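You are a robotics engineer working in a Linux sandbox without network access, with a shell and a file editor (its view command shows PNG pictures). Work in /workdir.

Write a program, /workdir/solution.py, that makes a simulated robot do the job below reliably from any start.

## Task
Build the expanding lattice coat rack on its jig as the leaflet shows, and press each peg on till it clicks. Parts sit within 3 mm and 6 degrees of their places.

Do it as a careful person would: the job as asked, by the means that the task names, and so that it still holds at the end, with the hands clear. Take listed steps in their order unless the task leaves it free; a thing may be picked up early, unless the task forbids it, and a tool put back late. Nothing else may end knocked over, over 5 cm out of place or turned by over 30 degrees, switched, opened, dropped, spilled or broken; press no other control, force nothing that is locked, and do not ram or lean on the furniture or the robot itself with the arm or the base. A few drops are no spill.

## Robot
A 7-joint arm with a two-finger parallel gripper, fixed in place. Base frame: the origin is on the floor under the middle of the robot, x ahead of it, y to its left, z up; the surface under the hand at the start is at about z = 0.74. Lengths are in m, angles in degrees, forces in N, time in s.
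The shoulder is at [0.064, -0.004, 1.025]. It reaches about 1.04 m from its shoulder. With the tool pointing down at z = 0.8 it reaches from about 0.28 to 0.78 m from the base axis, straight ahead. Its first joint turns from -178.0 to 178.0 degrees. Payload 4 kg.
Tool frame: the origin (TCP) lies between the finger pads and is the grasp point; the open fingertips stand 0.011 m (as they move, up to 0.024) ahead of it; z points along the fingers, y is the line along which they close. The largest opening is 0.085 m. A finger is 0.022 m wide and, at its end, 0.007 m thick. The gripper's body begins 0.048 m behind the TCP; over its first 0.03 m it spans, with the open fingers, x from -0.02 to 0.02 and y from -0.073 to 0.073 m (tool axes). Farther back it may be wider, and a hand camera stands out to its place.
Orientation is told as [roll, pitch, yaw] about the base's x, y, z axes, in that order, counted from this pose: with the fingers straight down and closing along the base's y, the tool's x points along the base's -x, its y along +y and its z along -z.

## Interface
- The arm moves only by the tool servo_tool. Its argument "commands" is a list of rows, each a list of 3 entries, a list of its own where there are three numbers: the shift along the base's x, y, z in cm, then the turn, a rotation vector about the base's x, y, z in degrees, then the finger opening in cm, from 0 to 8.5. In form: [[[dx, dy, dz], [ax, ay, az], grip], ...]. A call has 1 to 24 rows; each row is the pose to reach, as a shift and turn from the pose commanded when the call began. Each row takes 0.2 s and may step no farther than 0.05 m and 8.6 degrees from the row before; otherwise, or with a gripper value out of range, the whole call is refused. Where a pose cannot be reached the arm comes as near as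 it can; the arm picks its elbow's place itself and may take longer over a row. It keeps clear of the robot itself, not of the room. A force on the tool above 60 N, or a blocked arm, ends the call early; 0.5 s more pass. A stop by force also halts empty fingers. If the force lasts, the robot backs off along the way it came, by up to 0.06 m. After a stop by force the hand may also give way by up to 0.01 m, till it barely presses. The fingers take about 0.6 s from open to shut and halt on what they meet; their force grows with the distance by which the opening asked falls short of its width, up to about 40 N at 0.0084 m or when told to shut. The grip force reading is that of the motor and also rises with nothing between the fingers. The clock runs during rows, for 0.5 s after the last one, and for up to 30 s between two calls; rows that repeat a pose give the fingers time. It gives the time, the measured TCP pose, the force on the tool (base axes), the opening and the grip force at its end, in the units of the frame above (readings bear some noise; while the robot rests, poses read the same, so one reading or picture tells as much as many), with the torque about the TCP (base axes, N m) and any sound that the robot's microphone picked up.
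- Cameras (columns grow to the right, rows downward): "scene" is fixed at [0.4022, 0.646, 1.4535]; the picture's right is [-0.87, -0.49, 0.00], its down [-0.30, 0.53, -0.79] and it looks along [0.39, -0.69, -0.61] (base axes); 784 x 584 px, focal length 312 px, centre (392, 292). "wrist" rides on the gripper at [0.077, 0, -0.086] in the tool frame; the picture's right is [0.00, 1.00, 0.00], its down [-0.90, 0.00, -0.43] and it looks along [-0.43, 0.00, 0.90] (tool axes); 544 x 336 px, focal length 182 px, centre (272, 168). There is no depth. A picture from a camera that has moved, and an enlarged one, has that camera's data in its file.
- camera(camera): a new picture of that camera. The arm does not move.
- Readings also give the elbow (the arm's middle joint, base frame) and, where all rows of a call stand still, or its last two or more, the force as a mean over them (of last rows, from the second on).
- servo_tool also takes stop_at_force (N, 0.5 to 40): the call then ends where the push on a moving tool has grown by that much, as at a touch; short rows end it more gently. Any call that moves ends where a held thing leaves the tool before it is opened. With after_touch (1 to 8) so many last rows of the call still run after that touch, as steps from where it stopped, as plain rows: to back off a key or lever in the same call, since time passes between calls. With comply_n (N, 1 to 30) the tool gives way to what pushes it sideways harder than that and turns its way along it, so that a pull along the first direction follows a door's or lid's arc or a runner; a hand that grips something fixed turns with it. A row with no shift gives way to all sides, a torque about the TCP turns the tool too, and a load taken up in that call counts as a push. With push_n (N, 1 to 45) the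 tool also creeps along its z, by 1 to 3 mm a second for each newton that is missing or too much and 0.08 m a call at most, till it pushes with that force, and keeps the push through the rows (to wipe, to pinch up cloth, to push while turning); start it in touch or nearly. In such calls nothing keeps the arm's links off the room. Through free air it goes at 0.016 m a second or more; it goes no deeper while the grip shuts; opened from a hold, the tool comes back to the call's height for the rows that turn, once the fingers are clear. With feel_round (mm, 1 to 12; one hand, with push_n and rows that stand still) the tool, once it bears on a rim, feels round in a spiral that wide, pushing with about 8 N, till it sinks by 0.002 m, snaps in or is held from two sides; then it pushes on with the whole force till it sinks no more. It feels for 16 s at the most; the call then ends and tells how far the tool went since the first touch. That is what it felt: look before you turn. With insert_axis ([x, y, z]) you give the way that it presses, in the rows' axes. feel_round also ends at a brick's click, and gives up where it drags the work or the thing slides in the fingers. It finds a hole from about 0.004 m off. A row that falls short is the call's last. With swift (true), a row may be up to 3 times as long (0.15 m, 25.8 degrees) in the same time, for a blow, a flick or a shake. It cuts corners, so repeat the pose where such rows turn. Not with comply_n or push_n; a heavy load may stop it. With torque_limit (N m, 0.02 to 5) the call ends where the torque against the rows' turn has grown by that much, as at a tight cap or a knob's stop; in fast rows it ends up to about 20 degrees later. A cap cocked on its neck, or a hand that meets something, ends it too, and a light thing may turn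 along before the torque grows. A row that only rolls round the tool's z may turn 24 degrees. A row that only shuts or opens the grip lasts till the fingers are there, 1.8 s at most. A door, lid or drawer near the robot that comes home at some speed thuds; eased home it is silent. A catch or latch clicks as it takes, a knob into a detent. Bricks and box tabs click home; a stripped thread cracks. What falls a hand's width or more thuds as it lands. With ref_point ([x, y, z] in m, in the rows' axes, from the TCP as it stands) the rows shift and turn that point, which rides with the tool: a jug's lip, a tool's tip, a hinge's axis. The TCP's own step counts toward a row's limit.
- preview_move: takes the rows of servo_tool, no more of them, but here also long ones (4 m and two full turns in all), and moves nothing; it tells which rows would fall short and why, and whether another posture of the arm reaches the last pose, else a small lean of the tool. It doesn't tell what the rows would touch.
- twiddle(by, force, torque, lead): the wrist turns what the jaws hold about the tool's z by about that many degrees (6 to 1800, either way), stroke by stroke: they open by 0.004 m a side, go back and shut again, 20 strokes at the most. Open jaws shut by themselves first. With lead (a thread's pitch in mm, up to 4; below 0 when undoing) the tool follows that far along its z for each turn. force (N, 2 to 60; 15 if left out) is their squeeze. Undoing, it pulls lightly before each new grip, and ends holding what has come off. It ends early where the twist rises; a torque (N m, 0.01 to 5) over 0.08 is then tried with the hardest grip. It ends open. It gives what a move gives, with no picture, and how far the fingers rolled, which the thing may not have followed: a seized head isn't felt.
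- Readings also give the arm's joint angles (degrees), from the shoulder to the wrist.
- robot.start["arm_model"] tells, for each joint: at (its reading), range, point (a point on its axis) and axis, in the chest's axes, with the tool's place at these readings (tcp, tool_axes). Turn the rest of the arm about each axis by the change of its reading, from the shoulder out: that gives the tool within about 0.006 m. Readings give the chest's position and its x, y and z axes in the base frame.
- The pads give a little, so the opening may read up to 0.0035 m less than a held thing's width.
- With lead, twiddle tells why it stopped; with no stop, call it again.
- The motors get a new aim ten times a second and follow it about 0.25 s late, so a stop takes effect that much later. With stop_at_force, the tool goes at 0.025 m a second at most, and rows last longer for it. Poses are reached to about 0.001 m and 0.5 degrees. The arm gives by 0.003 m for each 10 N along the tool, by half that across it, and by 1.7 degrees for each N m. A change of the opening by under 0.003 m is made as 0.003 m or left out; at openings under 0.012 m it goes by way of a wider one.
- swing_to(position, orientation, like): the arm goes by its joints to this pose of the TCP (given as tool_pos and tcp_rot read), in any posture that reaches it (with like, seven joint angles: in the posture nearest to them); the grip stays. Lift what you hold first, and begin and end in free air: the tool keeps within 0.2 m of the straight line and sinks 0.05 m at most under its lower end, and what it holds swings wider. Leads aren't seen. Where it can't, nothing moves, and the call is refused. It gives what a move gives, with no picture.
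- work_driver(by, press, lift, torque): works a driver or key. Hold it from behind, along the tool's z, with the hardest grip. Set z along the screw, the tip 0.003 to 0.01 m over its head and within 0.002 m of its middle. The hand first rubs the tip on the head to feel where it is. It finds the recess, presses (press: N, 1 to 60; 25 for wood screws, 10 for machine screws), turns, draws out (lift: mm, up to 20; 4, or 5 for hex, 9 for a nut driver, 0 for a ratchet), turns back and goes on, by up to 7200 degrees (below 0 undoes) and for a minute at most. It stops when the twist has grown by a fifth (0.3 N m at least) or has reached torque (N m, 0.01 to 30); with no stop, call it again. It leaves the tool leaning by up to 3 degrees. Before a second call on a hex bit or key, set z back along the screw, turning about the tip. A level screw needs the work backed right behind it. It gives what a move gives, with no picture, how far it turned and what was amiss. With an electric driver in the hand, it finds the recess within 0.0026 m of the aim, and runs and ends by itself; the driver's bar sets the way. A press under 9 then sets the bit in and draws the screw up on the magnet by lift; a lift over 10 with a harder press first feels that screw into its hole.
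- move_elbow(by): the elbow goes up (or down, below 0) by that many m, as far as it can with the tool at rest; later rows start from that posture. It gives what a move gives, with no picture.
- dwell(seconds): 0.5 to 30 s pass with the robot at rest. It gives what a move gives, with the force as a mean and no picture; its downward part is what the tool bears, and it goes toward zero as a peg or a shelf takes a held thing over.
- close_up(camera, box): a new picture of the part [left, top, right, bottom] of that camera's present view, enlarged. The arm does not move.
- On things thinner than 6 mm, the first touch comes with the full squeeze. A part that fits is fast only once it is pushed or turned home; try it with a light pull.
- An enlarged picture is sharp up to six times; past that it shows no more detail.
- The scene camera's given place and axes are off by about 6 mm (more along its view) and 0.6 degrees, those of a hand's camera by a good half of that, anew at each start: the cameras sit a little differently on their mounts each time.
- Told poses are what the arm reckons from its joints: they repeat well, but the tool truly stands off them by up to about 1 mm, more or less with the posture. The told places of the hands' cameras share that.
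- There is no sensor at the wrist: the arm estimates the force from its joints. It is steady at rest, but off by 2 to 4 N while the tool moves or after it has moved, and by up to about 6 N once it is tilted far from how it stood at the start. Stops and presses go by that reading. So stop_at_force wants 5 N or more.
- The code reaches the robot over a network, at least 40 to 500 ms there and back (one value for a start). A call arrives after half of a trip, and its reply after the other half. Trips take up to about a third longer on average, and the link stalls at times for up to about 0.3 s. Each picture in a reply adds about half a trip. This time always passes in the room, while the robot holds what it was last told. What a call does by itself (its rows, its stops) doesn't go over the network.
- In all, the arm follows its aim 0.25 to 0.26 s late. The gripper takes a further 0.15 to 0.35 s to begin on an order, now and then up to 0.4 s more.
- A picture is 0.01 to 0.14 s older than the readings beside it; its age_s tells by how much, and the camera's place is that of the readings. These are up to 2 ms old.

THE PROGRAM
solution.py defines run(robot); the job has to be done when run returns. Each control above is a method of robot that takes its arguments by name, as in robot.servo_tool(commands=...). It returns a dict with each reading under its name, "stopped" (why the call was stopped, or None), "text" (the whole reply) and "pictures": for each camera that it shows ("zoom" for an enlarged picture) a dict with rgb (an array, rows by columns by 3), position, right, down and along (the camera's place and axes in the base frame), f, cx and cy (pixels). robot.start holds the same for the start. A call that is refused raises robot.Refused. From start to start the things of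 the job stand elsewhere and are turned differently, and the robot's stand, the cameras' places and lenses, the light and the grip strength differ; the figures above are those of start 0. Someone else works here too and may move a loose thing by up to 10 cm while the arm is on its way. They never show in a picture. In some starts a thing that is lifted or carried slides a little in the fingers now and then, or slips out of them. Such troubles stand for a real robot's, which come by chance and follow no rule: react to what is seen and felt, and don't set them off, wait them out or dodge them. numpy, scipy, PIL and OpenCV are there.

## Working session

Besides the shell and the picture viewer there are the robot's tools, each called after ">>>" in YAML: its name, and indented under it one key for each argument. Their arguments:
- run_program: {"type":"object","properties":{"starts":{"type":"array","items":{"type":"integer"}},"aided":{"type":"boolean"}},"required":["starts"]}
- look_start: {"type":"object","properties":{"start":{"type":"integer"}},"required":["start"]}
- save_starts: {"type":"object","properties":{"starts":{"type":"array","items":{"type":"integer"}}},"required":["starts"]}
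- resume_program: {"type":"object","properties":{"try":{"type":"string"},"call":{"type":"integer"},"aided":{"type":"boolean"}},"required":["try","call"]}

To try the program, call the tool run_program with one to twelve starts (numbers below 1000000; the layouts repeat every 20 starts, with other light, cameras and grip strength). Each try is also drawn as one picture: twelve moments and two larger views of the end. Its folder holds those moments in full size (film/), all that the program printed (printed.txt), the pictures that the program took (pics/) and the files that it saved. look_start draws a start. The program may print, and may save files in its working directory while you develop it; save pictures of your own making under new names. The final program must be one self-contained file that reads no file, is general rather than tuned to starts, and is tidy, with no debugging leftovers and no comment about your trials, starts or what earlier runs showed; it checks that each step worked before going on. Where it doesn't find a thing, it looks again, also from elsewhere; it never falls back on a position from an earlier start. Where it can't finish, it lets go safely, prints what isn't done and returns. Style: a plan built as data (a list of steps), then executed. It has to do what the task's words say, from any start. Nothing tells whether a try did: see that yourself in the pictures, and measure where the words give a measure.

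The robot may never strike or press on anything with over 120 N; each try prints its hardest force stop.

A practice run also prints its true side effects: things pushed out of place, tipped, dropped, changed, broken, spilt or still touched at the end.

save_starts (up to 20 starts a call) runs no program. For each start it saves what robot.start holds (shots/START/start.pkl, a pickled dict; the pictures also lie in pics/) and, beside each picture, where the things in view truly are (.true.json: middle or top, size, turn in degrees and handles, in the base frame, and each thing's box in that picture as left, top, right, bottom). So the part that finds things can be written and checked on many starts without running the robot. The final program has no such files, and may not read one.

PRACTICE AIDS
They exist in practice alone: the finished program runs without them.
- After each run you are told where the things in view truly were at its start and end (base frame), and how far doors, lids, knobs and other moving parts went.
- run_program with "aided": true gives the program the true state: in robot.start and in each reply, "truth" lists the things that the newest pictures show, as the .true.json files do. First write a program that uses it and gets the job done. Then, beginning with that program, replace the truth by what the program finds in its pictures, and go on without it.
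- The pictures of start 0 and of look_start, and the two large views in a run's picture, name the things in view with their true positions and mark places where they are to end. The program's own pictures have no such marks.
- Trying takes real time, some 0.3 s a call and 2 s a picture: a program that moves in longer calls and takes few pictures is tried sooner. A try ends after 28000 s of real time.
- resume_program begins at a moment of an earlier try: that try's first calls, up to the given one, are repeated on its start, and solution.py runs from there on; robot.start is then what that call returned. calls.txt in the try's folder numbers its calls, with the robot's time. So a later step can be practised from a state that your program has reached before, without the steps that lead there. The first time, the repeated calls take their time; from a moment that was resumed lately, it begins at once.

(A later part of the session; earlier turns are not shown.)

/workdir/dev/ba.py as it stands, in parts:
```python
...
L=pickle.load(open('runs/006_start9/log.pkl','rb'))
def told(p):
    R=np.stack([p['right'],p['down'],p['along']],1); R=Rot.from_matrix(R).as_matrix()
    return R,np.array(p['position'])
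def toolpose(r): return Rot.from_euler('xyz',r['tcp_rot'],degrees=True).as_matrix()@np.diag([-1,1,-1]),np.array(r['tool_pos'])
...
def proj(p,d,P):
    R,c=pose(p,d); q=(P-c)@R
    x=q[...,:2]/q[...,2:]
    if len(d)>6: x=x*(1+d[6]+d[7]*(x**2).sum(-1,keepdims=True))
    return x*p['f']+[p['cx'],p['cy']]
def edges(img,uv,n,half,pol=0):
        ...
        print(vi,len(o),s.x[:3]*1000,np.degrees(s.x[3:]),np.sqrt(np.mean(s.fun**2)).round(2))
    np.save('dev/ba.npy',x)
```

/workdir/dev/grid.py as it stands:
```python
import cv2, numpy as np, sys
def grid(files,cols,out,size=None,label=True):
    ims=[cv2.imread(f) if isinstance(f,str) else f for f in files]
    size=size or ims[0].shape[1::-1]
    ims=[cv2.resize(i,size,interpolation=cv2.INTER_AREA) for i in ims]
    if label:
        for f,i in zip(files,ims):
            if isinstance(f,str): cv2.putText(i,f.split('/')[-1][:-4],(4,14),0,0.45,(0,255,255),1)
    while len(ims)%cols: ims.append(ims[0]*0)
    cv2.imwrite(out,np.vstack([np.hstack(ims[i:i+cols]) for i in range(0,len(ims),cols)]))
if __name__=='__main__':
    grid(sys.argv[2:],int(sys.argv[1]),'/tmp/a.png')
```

View /tmp/a.png

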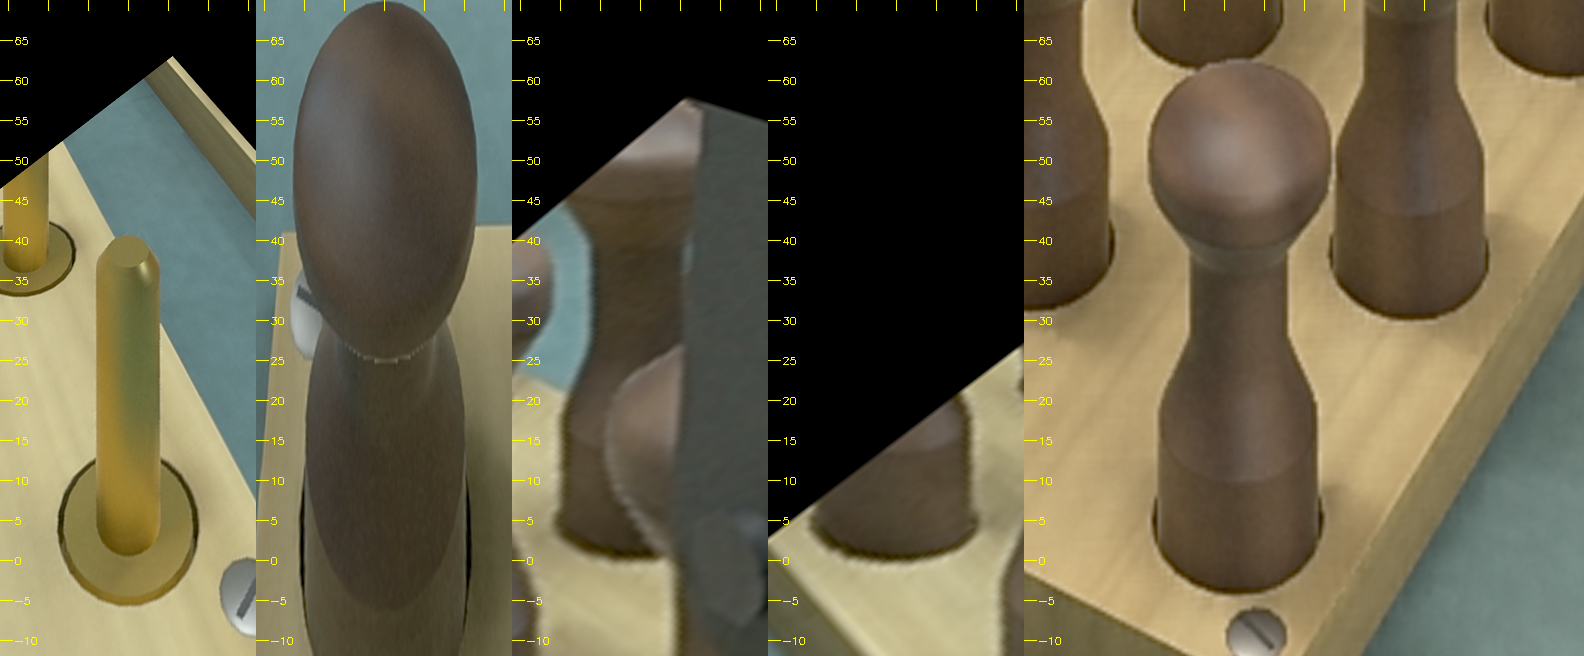

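```bash
cd /workdir && mkdir -p src
cat > src/10_geometry.py <<'EOF'
"""Builds the expanding lattice coat rack on its jig: pins, lower slats, upper slats, pegs."""
from collections import namedtuple
from itertools import combinations, product

import cv2
import numpy as np
from scipy.optimize import least_squares
from scipy.spatial import cKDTree
from scipy.spatial.transform import Rotation

MM = 0.001
DEG = np.pi / 180
EX, EY, EZ = np.eye(3)


# ---------------------------------------------------------------- poses (4 x 4 matrices)

def frame(position=(0, 0, 0), axes=np.eye(3)):
    pose = np.eye(4)
    pose[:3, :3], pose[:3, 3] = axes, position
    return pose


def spin(vector):
    """Rotation matrix of a rotation vector."""
    return cv2.Rodrigues(np.array(vector, float))[0]


def turn_between(a, b):
    """Rotation vector, in the base's axes, that takes pose a's axes to pose b's."""
    return Rotation.from_matrix(b[:3, :3] @ a[:3, :3].T).as_rotvec()


def nudged(pose, step):
    """The pose after a shift (step[:3]) and a turn (step[3:]) in its own axes."""
    return pose @ frame(step[:3], spin(step[3:]))


def shifted(pose, shift):
    return frame(pose[:3, 3] + shift, pose[:3, :3])


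def at_height(pose, z):
    return shifted(pose, (z - pose[2, 3]) * EZ)


def carry(pose, points):
    return np.asarray(points) @ pose[:3, :3].T + pose[:3, 3]


def inverse(pose):
    return frame(-pose[:3, :3].T @ pose[:3, 3], pose[:3, :3].T)


def unit(vectors):
    return vectors / np.maximum(np.linalg.norm(vectors, axis=-1, keepdims=True), 1e-12)


def span(vectors):
    return np.linalg.norm(vectors, axis=-1)


def heading(vector):
    return np.arctan2(vector[1], vector[0])


def compass(angles):
    return np.stack([np.cos(angles), np.sin(angles), np.zeros_like(angles)], -1)


def tilt_of(pose):
    return np.arccos(np.clip(pose[2, 2], -1, 1))


def hand_pose(position, yaw=0.0, pitch=0.0, roll=0.0):
    """Fingers down with the camera on the side that yaw names; pitch leans the tips that way."""
    axes = spin(yaw * EZ) @ spin(roll * EX) @ spin(-pitch * EY) @ np.diag([1.0, -1.0, -1.0])
    return frame(position, axes)

EOF
cat > src/20_shapes.py <<'EOF'

# ---------------------------------------------------------------- the kit's shapes
# outline(eye) gives points on the edges that an eye sees, and the edges' directions there;
# holds(points) tells which points lie inside. Both work in the part's own frame.

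def unhidden(solid, points, eye, depth=45 * MM):
    """Which points an eye sees past a solid."""
    steps = np.linspace(1 * MM, depth, 30)[:, None, None]
    return ~solid.holds(points + steps * unit(eye - points)).any(0)


class Turned:
    """A turned part that stands on its origin; the profile lists (radius, height) in mm."""

    def __init__(self, name, profile):
        self.name = name
        self.radii, self.heights = np.array(profile, float).T * MM
        self.length = self.heights[-1]
        self.centre = self.length / 2 * EZ
        self.size = self.length / 2 + 4 * MM

    def holds(self, points):
        rising = self.heights + 1e-7 * np.arange(len(self.heights))
        radius = np.interp(points[..., 2], rising, self.radii, left=0, right=0)
        return span(points[..., :2]) < radius - 0.15 * MM

    def outline(self, eye, gap=1.2 * MM):
        radii, heights = self.radii, self.heights
        normals = unit(np.stack([np.diff(heights), -np.diff(radii)], 1))
        away, bearing = span(eye[:2]), heading(eye)
        levels = normals[:, 0] * radii[:-1] - normals[:, 1] * (eye[2] - heights[:-1])
        points, tangents = [], []
        for k in range(len(normals)):
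            if abs(levels[k]) < normals[k, 0] * away:
                rise, flare = heights[k + 1] - heights[k], radii[k + 1] - radii[k]
                count = max(1, round(np.hypot(rise, flare) / gap))
                part = (np.arange(count)[:, None] + 0.5) / count
                for side in (1, -1):
                    out = compass(bearing + side * np.arccos(levels[k] / (normals[k, 0] * away)))
                    line = flare * out + rise * EZ
                    points.append(radii[k] * out + heights[k] * EZ + part * line)
                    tangents.append(np.tile(unit(line), (count, 1)))
            if k:
                angles = np.linspace(0, 2 * np.pi, round(2 * np.pi * radii[k] / gap), endpoint=False)
                below, above = (normals[j, 0] * away * np.cos(angles) > levels[j] for j in (k - 1, k))
                sharp = normals[k - 1] @ normals[k] < 0.6
                angles = bearing + angles[(below | above) if sharp else (below ^ above)]
                points.append(radii[k] * compass(angles) + heights[k] * EZ)
                tangents.append(compass(angles + np.pi / 2))
        points, tangents = np.vstack(points), np.vstack(tangents)
        seen = unhidden(self, points, eye)
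        return points[seen], tangents[seen]


class Slat:
    """A slat about its middle, with x along it and z through its holes."""
    WIDTH, THICKNESS, BORE = 22 * MM, 10 * MM, 9 * MM

    def __init__(self, name, length, holes):
        self.name, self.length = name, length * MM
        self.holes = np.outer(holes, EX) * MM
        self.centre = np.zeros(3)
        self.size = self.length / 2 + 4 * MM
        self.straight = (self.length - self.WIDTH) / 2

    def holds(self, points):
        beyond = np.maximum(np.abs(points[..., 0]) - self.straight, 0)
        return ((np.hypot(beyond, points[..., 1]) < self.WIDTH / 2)
                & (np.abs(points[..., 2]) < self.THICKNESS / 2))

    def rim(self, gap):
        """Points round the slat at half its thickness, with their outward normals."""
        along = np.arange(-self.straight + gap / 2, self.straight, gap)
        bends = compass(np.linspace(-90, 90, 19)[1::2] * DEG)
        cores = np.vstack([np.outer(along, EX), np.tile(self.straight * EX, (len(bends), 1))])
        normals = np.vstack([np.tile(EY, (len(along), 1)), bends])
        points = cores + normals * self.WIDTH / 2
        return np.vstack([points, -points]), np.vstack([normals, -normals])

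    def outline(self, eye, gap=4 * MM):
        face = np.copysign(self.THICKNESS / 2, eye[2]) * EZ
        rim, normals = self.rim(gap)
        flank = ((eye - rim) * normals).sum(1) > 0
        angles = np.linspace(0, 2 * np.pi, 20, endpoint=False)
        points = [rim + face, rim[flank] - face]
        points += [hole + face + self.BORE / 2 * compass(angles) for hole in self.holes]
        outward = [normals, normals[flank]] + [compass(angles)] * len(self.holes)
        return np.vstack(points), np.cross(EZ, np.vstack(outward))

    def skin(self):
        """Points all over the slat."""
        rim = self.rim(3 * MM)[0]
        return np.vstack([rim * [1, across, 1] + up * self.THICKNESS / 2 * EZ
                          for across, up in product((1, 0.35), (-1, 0, 1))])


class Socket:
    """The rim of a socket in the jig."""
    name, centre, size = "socket", np.zeros(3), 14 * MM
    RADIUS, DEPTH = 8.4 * MM, 4 * MM

    def outline(self, eye, gap=None):
        angles = np.linspace(0, 2 * np.pi, 32, endpoint=False)
        return self.RADIUS * compass(angles), compass(angles + np.pi / 2)


PIN = Turned("pin", [(0, 0), (8, 0), (8, 4), (4, 4), (4, 36), (2.5, 39), (0, 39)])
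PEG = Turned("peg", [(0, 0), (10, 0), (10, 17), (6.2, 27), (6.2, 38), (8.5, 42), (11, 46), (11.5, 49),
                     (10.5, 52), (8, 55), (4, 56.6), (0, 57)])
LONG = Slat("long slat", 224, (-96, 0, 96))
SHORT = Slat("short slat", 128, (-48, 48))
SOCKET = Socket()

EOF
cat > /tmp/m.py <<'EOF'
import sys; sys.path.insert(0,'dev'); sys.argv=sys.argv[:1]
from ba import *
import json
exec(open('src/10_geometry.py').read()+open('src/20_shapes.py').read())
from grid import grid
d0=np.load('dev/ba.npy')[:6]
def fitpar(views,make,x0,prior,halves=(10,6,4,3,3),show=True):
    x=np.array(x0,float)
    for half in halves:
        obs=[]
        sh,T=make(x)
        for p,d in views:
            R,c=pose(p,d);img=cv2.GaussianBlur(p['rgb'].astype('f4'),(0,0),.8)
            P,t=sh.outline(carry(inverse(T),c),**({} if not isinstance(sh,Turned) else dict(gap=.5*MM)))
            uv=proj(p,d,carry(T,P));tt=unit(proj(p,d,carry(T,P+t*1e-4))-uv);n=np.stack([tt[:,1],-tt[:,0]],1)
            e,b=edges(img,uv,n,half*min(1,p['f']/500));H,W=img.shape[:2]
            ok=(b>3)&(uv.min(1)>5)&(uv[:,0]<W-5)&(uv[:,1]<H-5)
            obs.append((p,d,e[ok]))
        def res(x):
            sh,T=make(x);out=[]
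            for p,d,e in obs:
                R,c=pose(p,d)
                P,t=sh.outline(carry(inverse(T),c),**({} if not isinstance(sh,Turned) else dict(gap=.25*MM)))
                uv=proj(p,d,carry(T,P));tt=unit(proj(p,d,carry(T,P+t*1e-4))-uv);n=np.stack([tt[:,1],-tt[:,0]],1)
                k=cKDTree(uv).query(e)[1];out.append(((uv[k]-e)*n[k]).sum(1))
            return np.concatenate(out+[(x-x0)/prior])
        s=least_squares(res,x,loss='cauchy',f_scale=.7,diff_step=None,max_nfev=15,jac=lambda x:np.stack([(res(x+.02*v)-res(x-.02*v))/.04 for v in np.eye(len(x))],1));x=s.x
    print(x,np.median(abs(s.fun)).round(2))
    sh,T=make(x)
    for p,d in views:
        R,c=pose(p,d);P,t=sh.outline(carry(inverse(T),c));im=(255*(p['rgb'][:,:,::-1]/255.)**.7).astype('u1').copy()
        for q in proj(p,d,carry(T,P)): cv2.circle(im,tuple(((q-.5)*16).astype(int)),12,(0,255,0),-1,cv2.LINE_AA,4)
        if show: ims.append(im)
    return x
ims=[]
W=lambda *k:[(L[i][1],d0) for i in k]
def mk(x):
    s=Socket();s.RADIUS=x[2]*MM;return s,frame([x[0]*MM,x[1]*MM,.75514])
fitpar(W(43),mk,[649.15,-24.15,8.4],5,show=False)
class Floor(Socket):
    def outline(s,eye):
        P,t=Socket.outline(s,eye);k=P[:,0]<-3*MM;return P[k],t[k]
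def mk(x):
    s=Floor();return s,frame([.64915,-.02415,x[0]*MM])
fitpar(W(43),mk,[751],5,halves=(4,3))
fitpar(W(45,53,57),lambda x:(Turned('p',[(0,0),(x[3],0),(x[3],x[4]),(x[5],x[4]),(x[5],x[6]),(x[7],39),(0,39)]),frame(x[:3]*MM)),[595.5,237.5,747,8,4,4,36,2.5],5)
def mk(x):
    s=Slat('s',224,(-96,0,96));s.WIDTH=x[3]*MM;s.BORE=x[4]*MM;return s,frame([x[0]*MM,x[1]*MM,.7552],spin(EZ*x[2]*DEG))
fitpar(W(59),mk,[684.5,-249.3,0,22,9],5)
def mk(x):
    s=Socket();s.RADIUS=x[3]*MM;return s,frame(x[:3]*MM)
fitpar(W(45,53,57),mk,[595.5,237.5,750.3,8.8],5,halves=(4,3,2),show=False)
def peg(x,pos): return Turned('p',[(0,0),(10,0),(10,x[0]),(x[1],x[2]),(x[1],x[3]),(x[4],x[5]),(11.5,x[6]),(x[7],53),(x[8],55.5),(x[9],56.7),(0,57)]),frame(pos*MM)
x0=[17,6.2,27,38,10.5,45,49,10,7,3.5]
for s in (4,16,17):
    p=json.load(open(f'runs/003_start{s}/pics/004_zoom.json'));p['rgb']=cv2.imread(f'runs/003_start{s}/pics/004_zoom.png')[:,:,::-1]
    best=None
    g=cv2.GaussianBlur(p['rgb'].astype('f4'),(0,0),1.5).mean(2);G=np.hypot(cv2.Sobel(g,-1,1,0),cv2.Sobel(g,-1,0,1))
    T=frame([.596,.347,.747]);P,t=PEG.outline(carry(inverse(T),np.array(p['position'])));uv=proj(p,np.zeros(6),carry(T,P))
    sc={(a,b):np.minimum(G[np.clip(uv[:,1]+b,0,583).astype(int),np.clip(uv[:,0]+a,0,783).astype(int)],60).mean() for a in range(-50,50) for b in range(-50,50)}
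    a,b=max(sc,key=sc.get);p['cx']+=a;p['cy']+=b
    fitpar([(p,np.zeros(6))],lambda x:peg(x[3:],x[:3]),[596,347,747]+x0,2,halves=(4,3,3),show=False)
fitpar(W(49),lambda x:peg(x[3:],x[:3]),[595.5,347.5,747]+x0,2)
grid(ims,3,'/tmp/a.png')
EOF
python3 /tmp/m.py
```

```text
mount [ 76.57  -0.48 -87.   -19.93 -20.04  88.47] [0.27 0.33 0.18 0.06 0.03 0.03]
[649.24 -23.95   8.4 ] 0.17
[749.71] 0.31
[595.22 237.32 746.93   8.82   5.33   3.99  36.86   2.6 ] 0.27
[ 684.17 -249.06   -0.04   21.89    9.09] 0.14
[595.21 237.35 752.22   8.82] 0.28Traceback (most recent call last):
  File "/tmp/m.py", line 62, in <module>
    fitpar([(p,np.zeros(6))],lambda x:peg(x[3:],x[:3]),[596,347,747]+x0,2,halves=(4,3,3),show=False)
    ~~~~~~^^^^^^^^^^^^^^^^^^^^^^^^^^^^^^^^^^^^^^^^^^^^^^^^^^^^^^^^^^^^^^^^^^^^^^^^^^^^^^^^^^^^^^^^^^
  File "/tmp/m.py", line 27, in fitpar
    s=least_squares(res,x,loss='cauchy',f_scale=.7,diff_step=None,max_nfev=15,jac=lambda x:np.stack([(res(x+.02*v)-res(x-.02*v))/.04 for v in np.eye(len(x))],1));x=s.x
    return func(*args, **kwargs)
    result = trf(vector_fun.fun, vector_fun.jac, x0, f0, J0, lb, ub, ftol, xtol,
                 gtol, max_nfev, x_scale, loss_function, tr_solver,
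                 tr_options.copy(), verbose, callback=callback_wrapped)
    return trf_no_bounds(
        fun, jac, x0, f0, J0, ftol, xtol, gtol, max_nfev, x_scale,
        loss_function, tr_solver, tr_options, verbose, callback=callback)
    f_new = fun(x_new)
    self._update_fun()
    ~~~~~~~~~~~~~~~~^^
    self.f = self.fun_wrapped(xp_copy(self.x))
             ~~~~~~~~~~~~~~~~^^^^^^^^^^^^^^^^^
    return np.atleast_1d(self.fun(x))
                         ~~~~~~~~^^^
    return self.f(x, *self.args, **self.kwargs)
           ~~~~~~^^^^^^^^^^^^^^^^^^^^^^^^^^^^^^
  File "/tmp/m.py", line 23, in res
    P,t=sh.outline(carry(inverse(T),c),**({} if not isinstance(sh,Turned) else dict(gap=.25*MM)))
        ~~~~~~~~~~^^^^^^^^^^^^^^^^^^^^^^^^^^^^^^^^^^^^^^^^^^^^^^^^^^^^^^^^^^^^^^^^^^^^^^^^^^^^^^^
  File "<string>", line 123, in outline
    raise ValueError(
        f"Number of samples, {num}, must be non-negative."
    )
ValueError: Number of samples, -55, must be non-negative.
```

View /tmp/a.png

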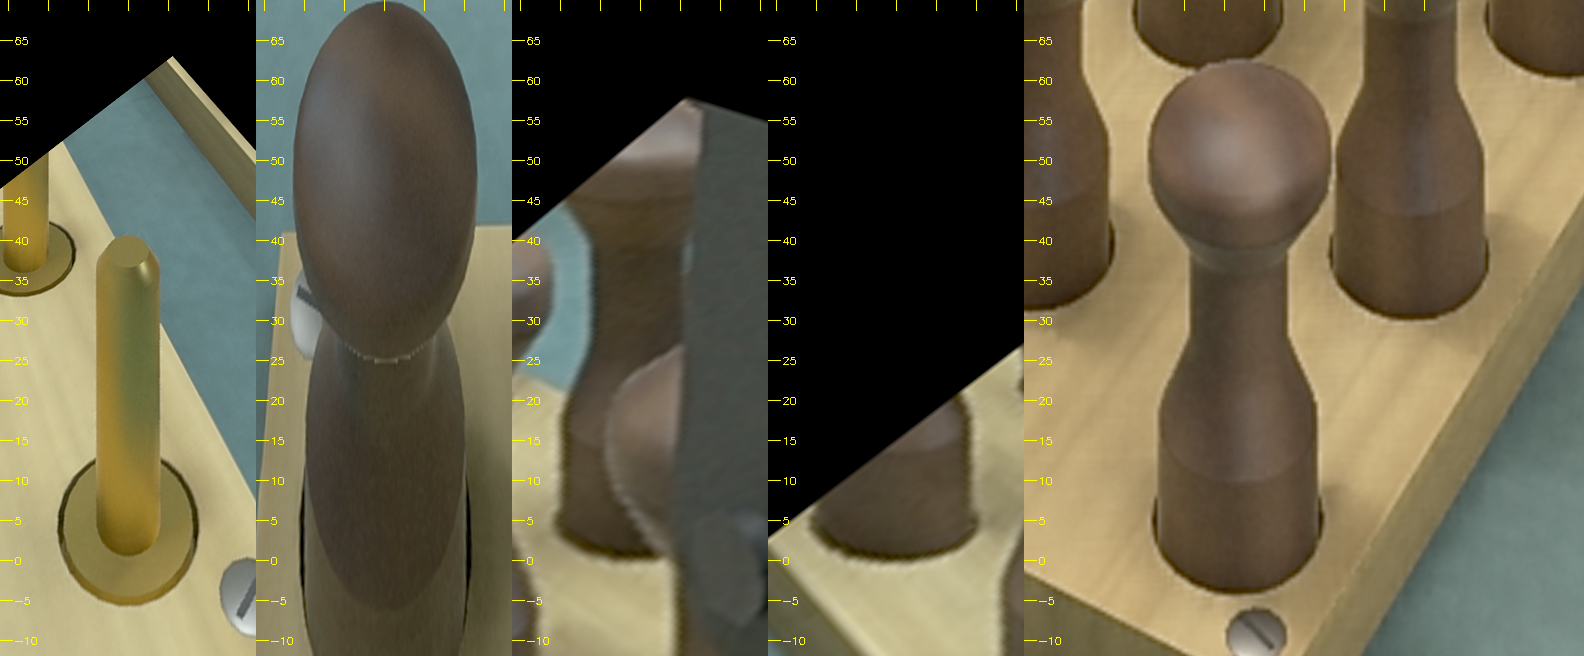

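```bash
cd /workdir && python3 - <<'EOF'
s=open('/tmp/m.py').read()
a=s.index("def mk(x):\n    s=Socket();s.RADIUS=x[2]");b=s.index("def peg(x,pos)")
s=s[:a]+s[b:]
s=s.replace("[596,347,747]+x0,2,halves=(4,3,3),show=False)","[596,347,747]+x0,np.array([1,1,1]+[.4]*10),halves=(3,3,3),show=s!=17)").replace("[595.5,347.5,747]+x0,2)","[595.3,347.3,747]+x0,np.array([.3,.3,.1]+[.4]*10))")
s=s.replace("grid(ims,3,'/tmp/a.png')","""
ims=[i if i.shape[1]==544 else i[200:536,120:664] for i in ims]
F=[(t,p,r) for t,p,r in L if t.startswith('finger')]
for k in (1,13,21):
    t,p,r=F[k];R,c=pose(p,d0);Rt,pt=toolpose(r);w=r['width']
    im=(255*(p['rgb'][:,:,::-1]/255.)**.5).astype('u1').copy()
    tip=0.0233-(0.0571-np.sqrt(0.0571**2-(w/2-0.006)**2))
    for sy in(1,-1):
      for x in (-.011,.011):
        for y in (w/2,w/2+.007):
          for z in(tip,tip-.0375):
            q=proj(p,d0,pt+Rt@[x,sy*y,z]);cv2.circle(im,tuple(((q-.5)*16).astype(int)),30,(0,255,0),-1,cv2.LINE_AA,4)
    print(w,tip);ims.append(im)
grid(ims,3,'/tmp/a.png',size=(544,336))""")
open('/tmp/m.py','w').write(s)
EOF
python3 /tmp/m.py
```

```text
mount [ 76.57  -0.48 -87.   -19.93 -20.04  88.47] [0.27 0.33 0.18 0.06 0.03 0.03]
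[596.14 347.18 747.18  15.59   6.12  25.67  38.04  11.41  46.4   50.35   9.59   6.42   3.5 ] 0.23
[596.65 346.47 746.55  15.83   6.1   25.6   38.2   11.63  47.18  50.37   9.62   6.46   3.5 ] 0.24
[596.42 346.6  747.6   14.52   6.21  23.83  36.88  11.68  45.4   49.59   8.34   5.22   3.5 ] 0.22
[595.05 347.42 746.73  17.74   6.63  26.96  37.97  10.03  45.02  48.69  11.13   6.99   3.5 ] 0.39
0.0852 0.010027502780788226
0.022 0.023080664553079902
0.0 0.02298388856004844
```

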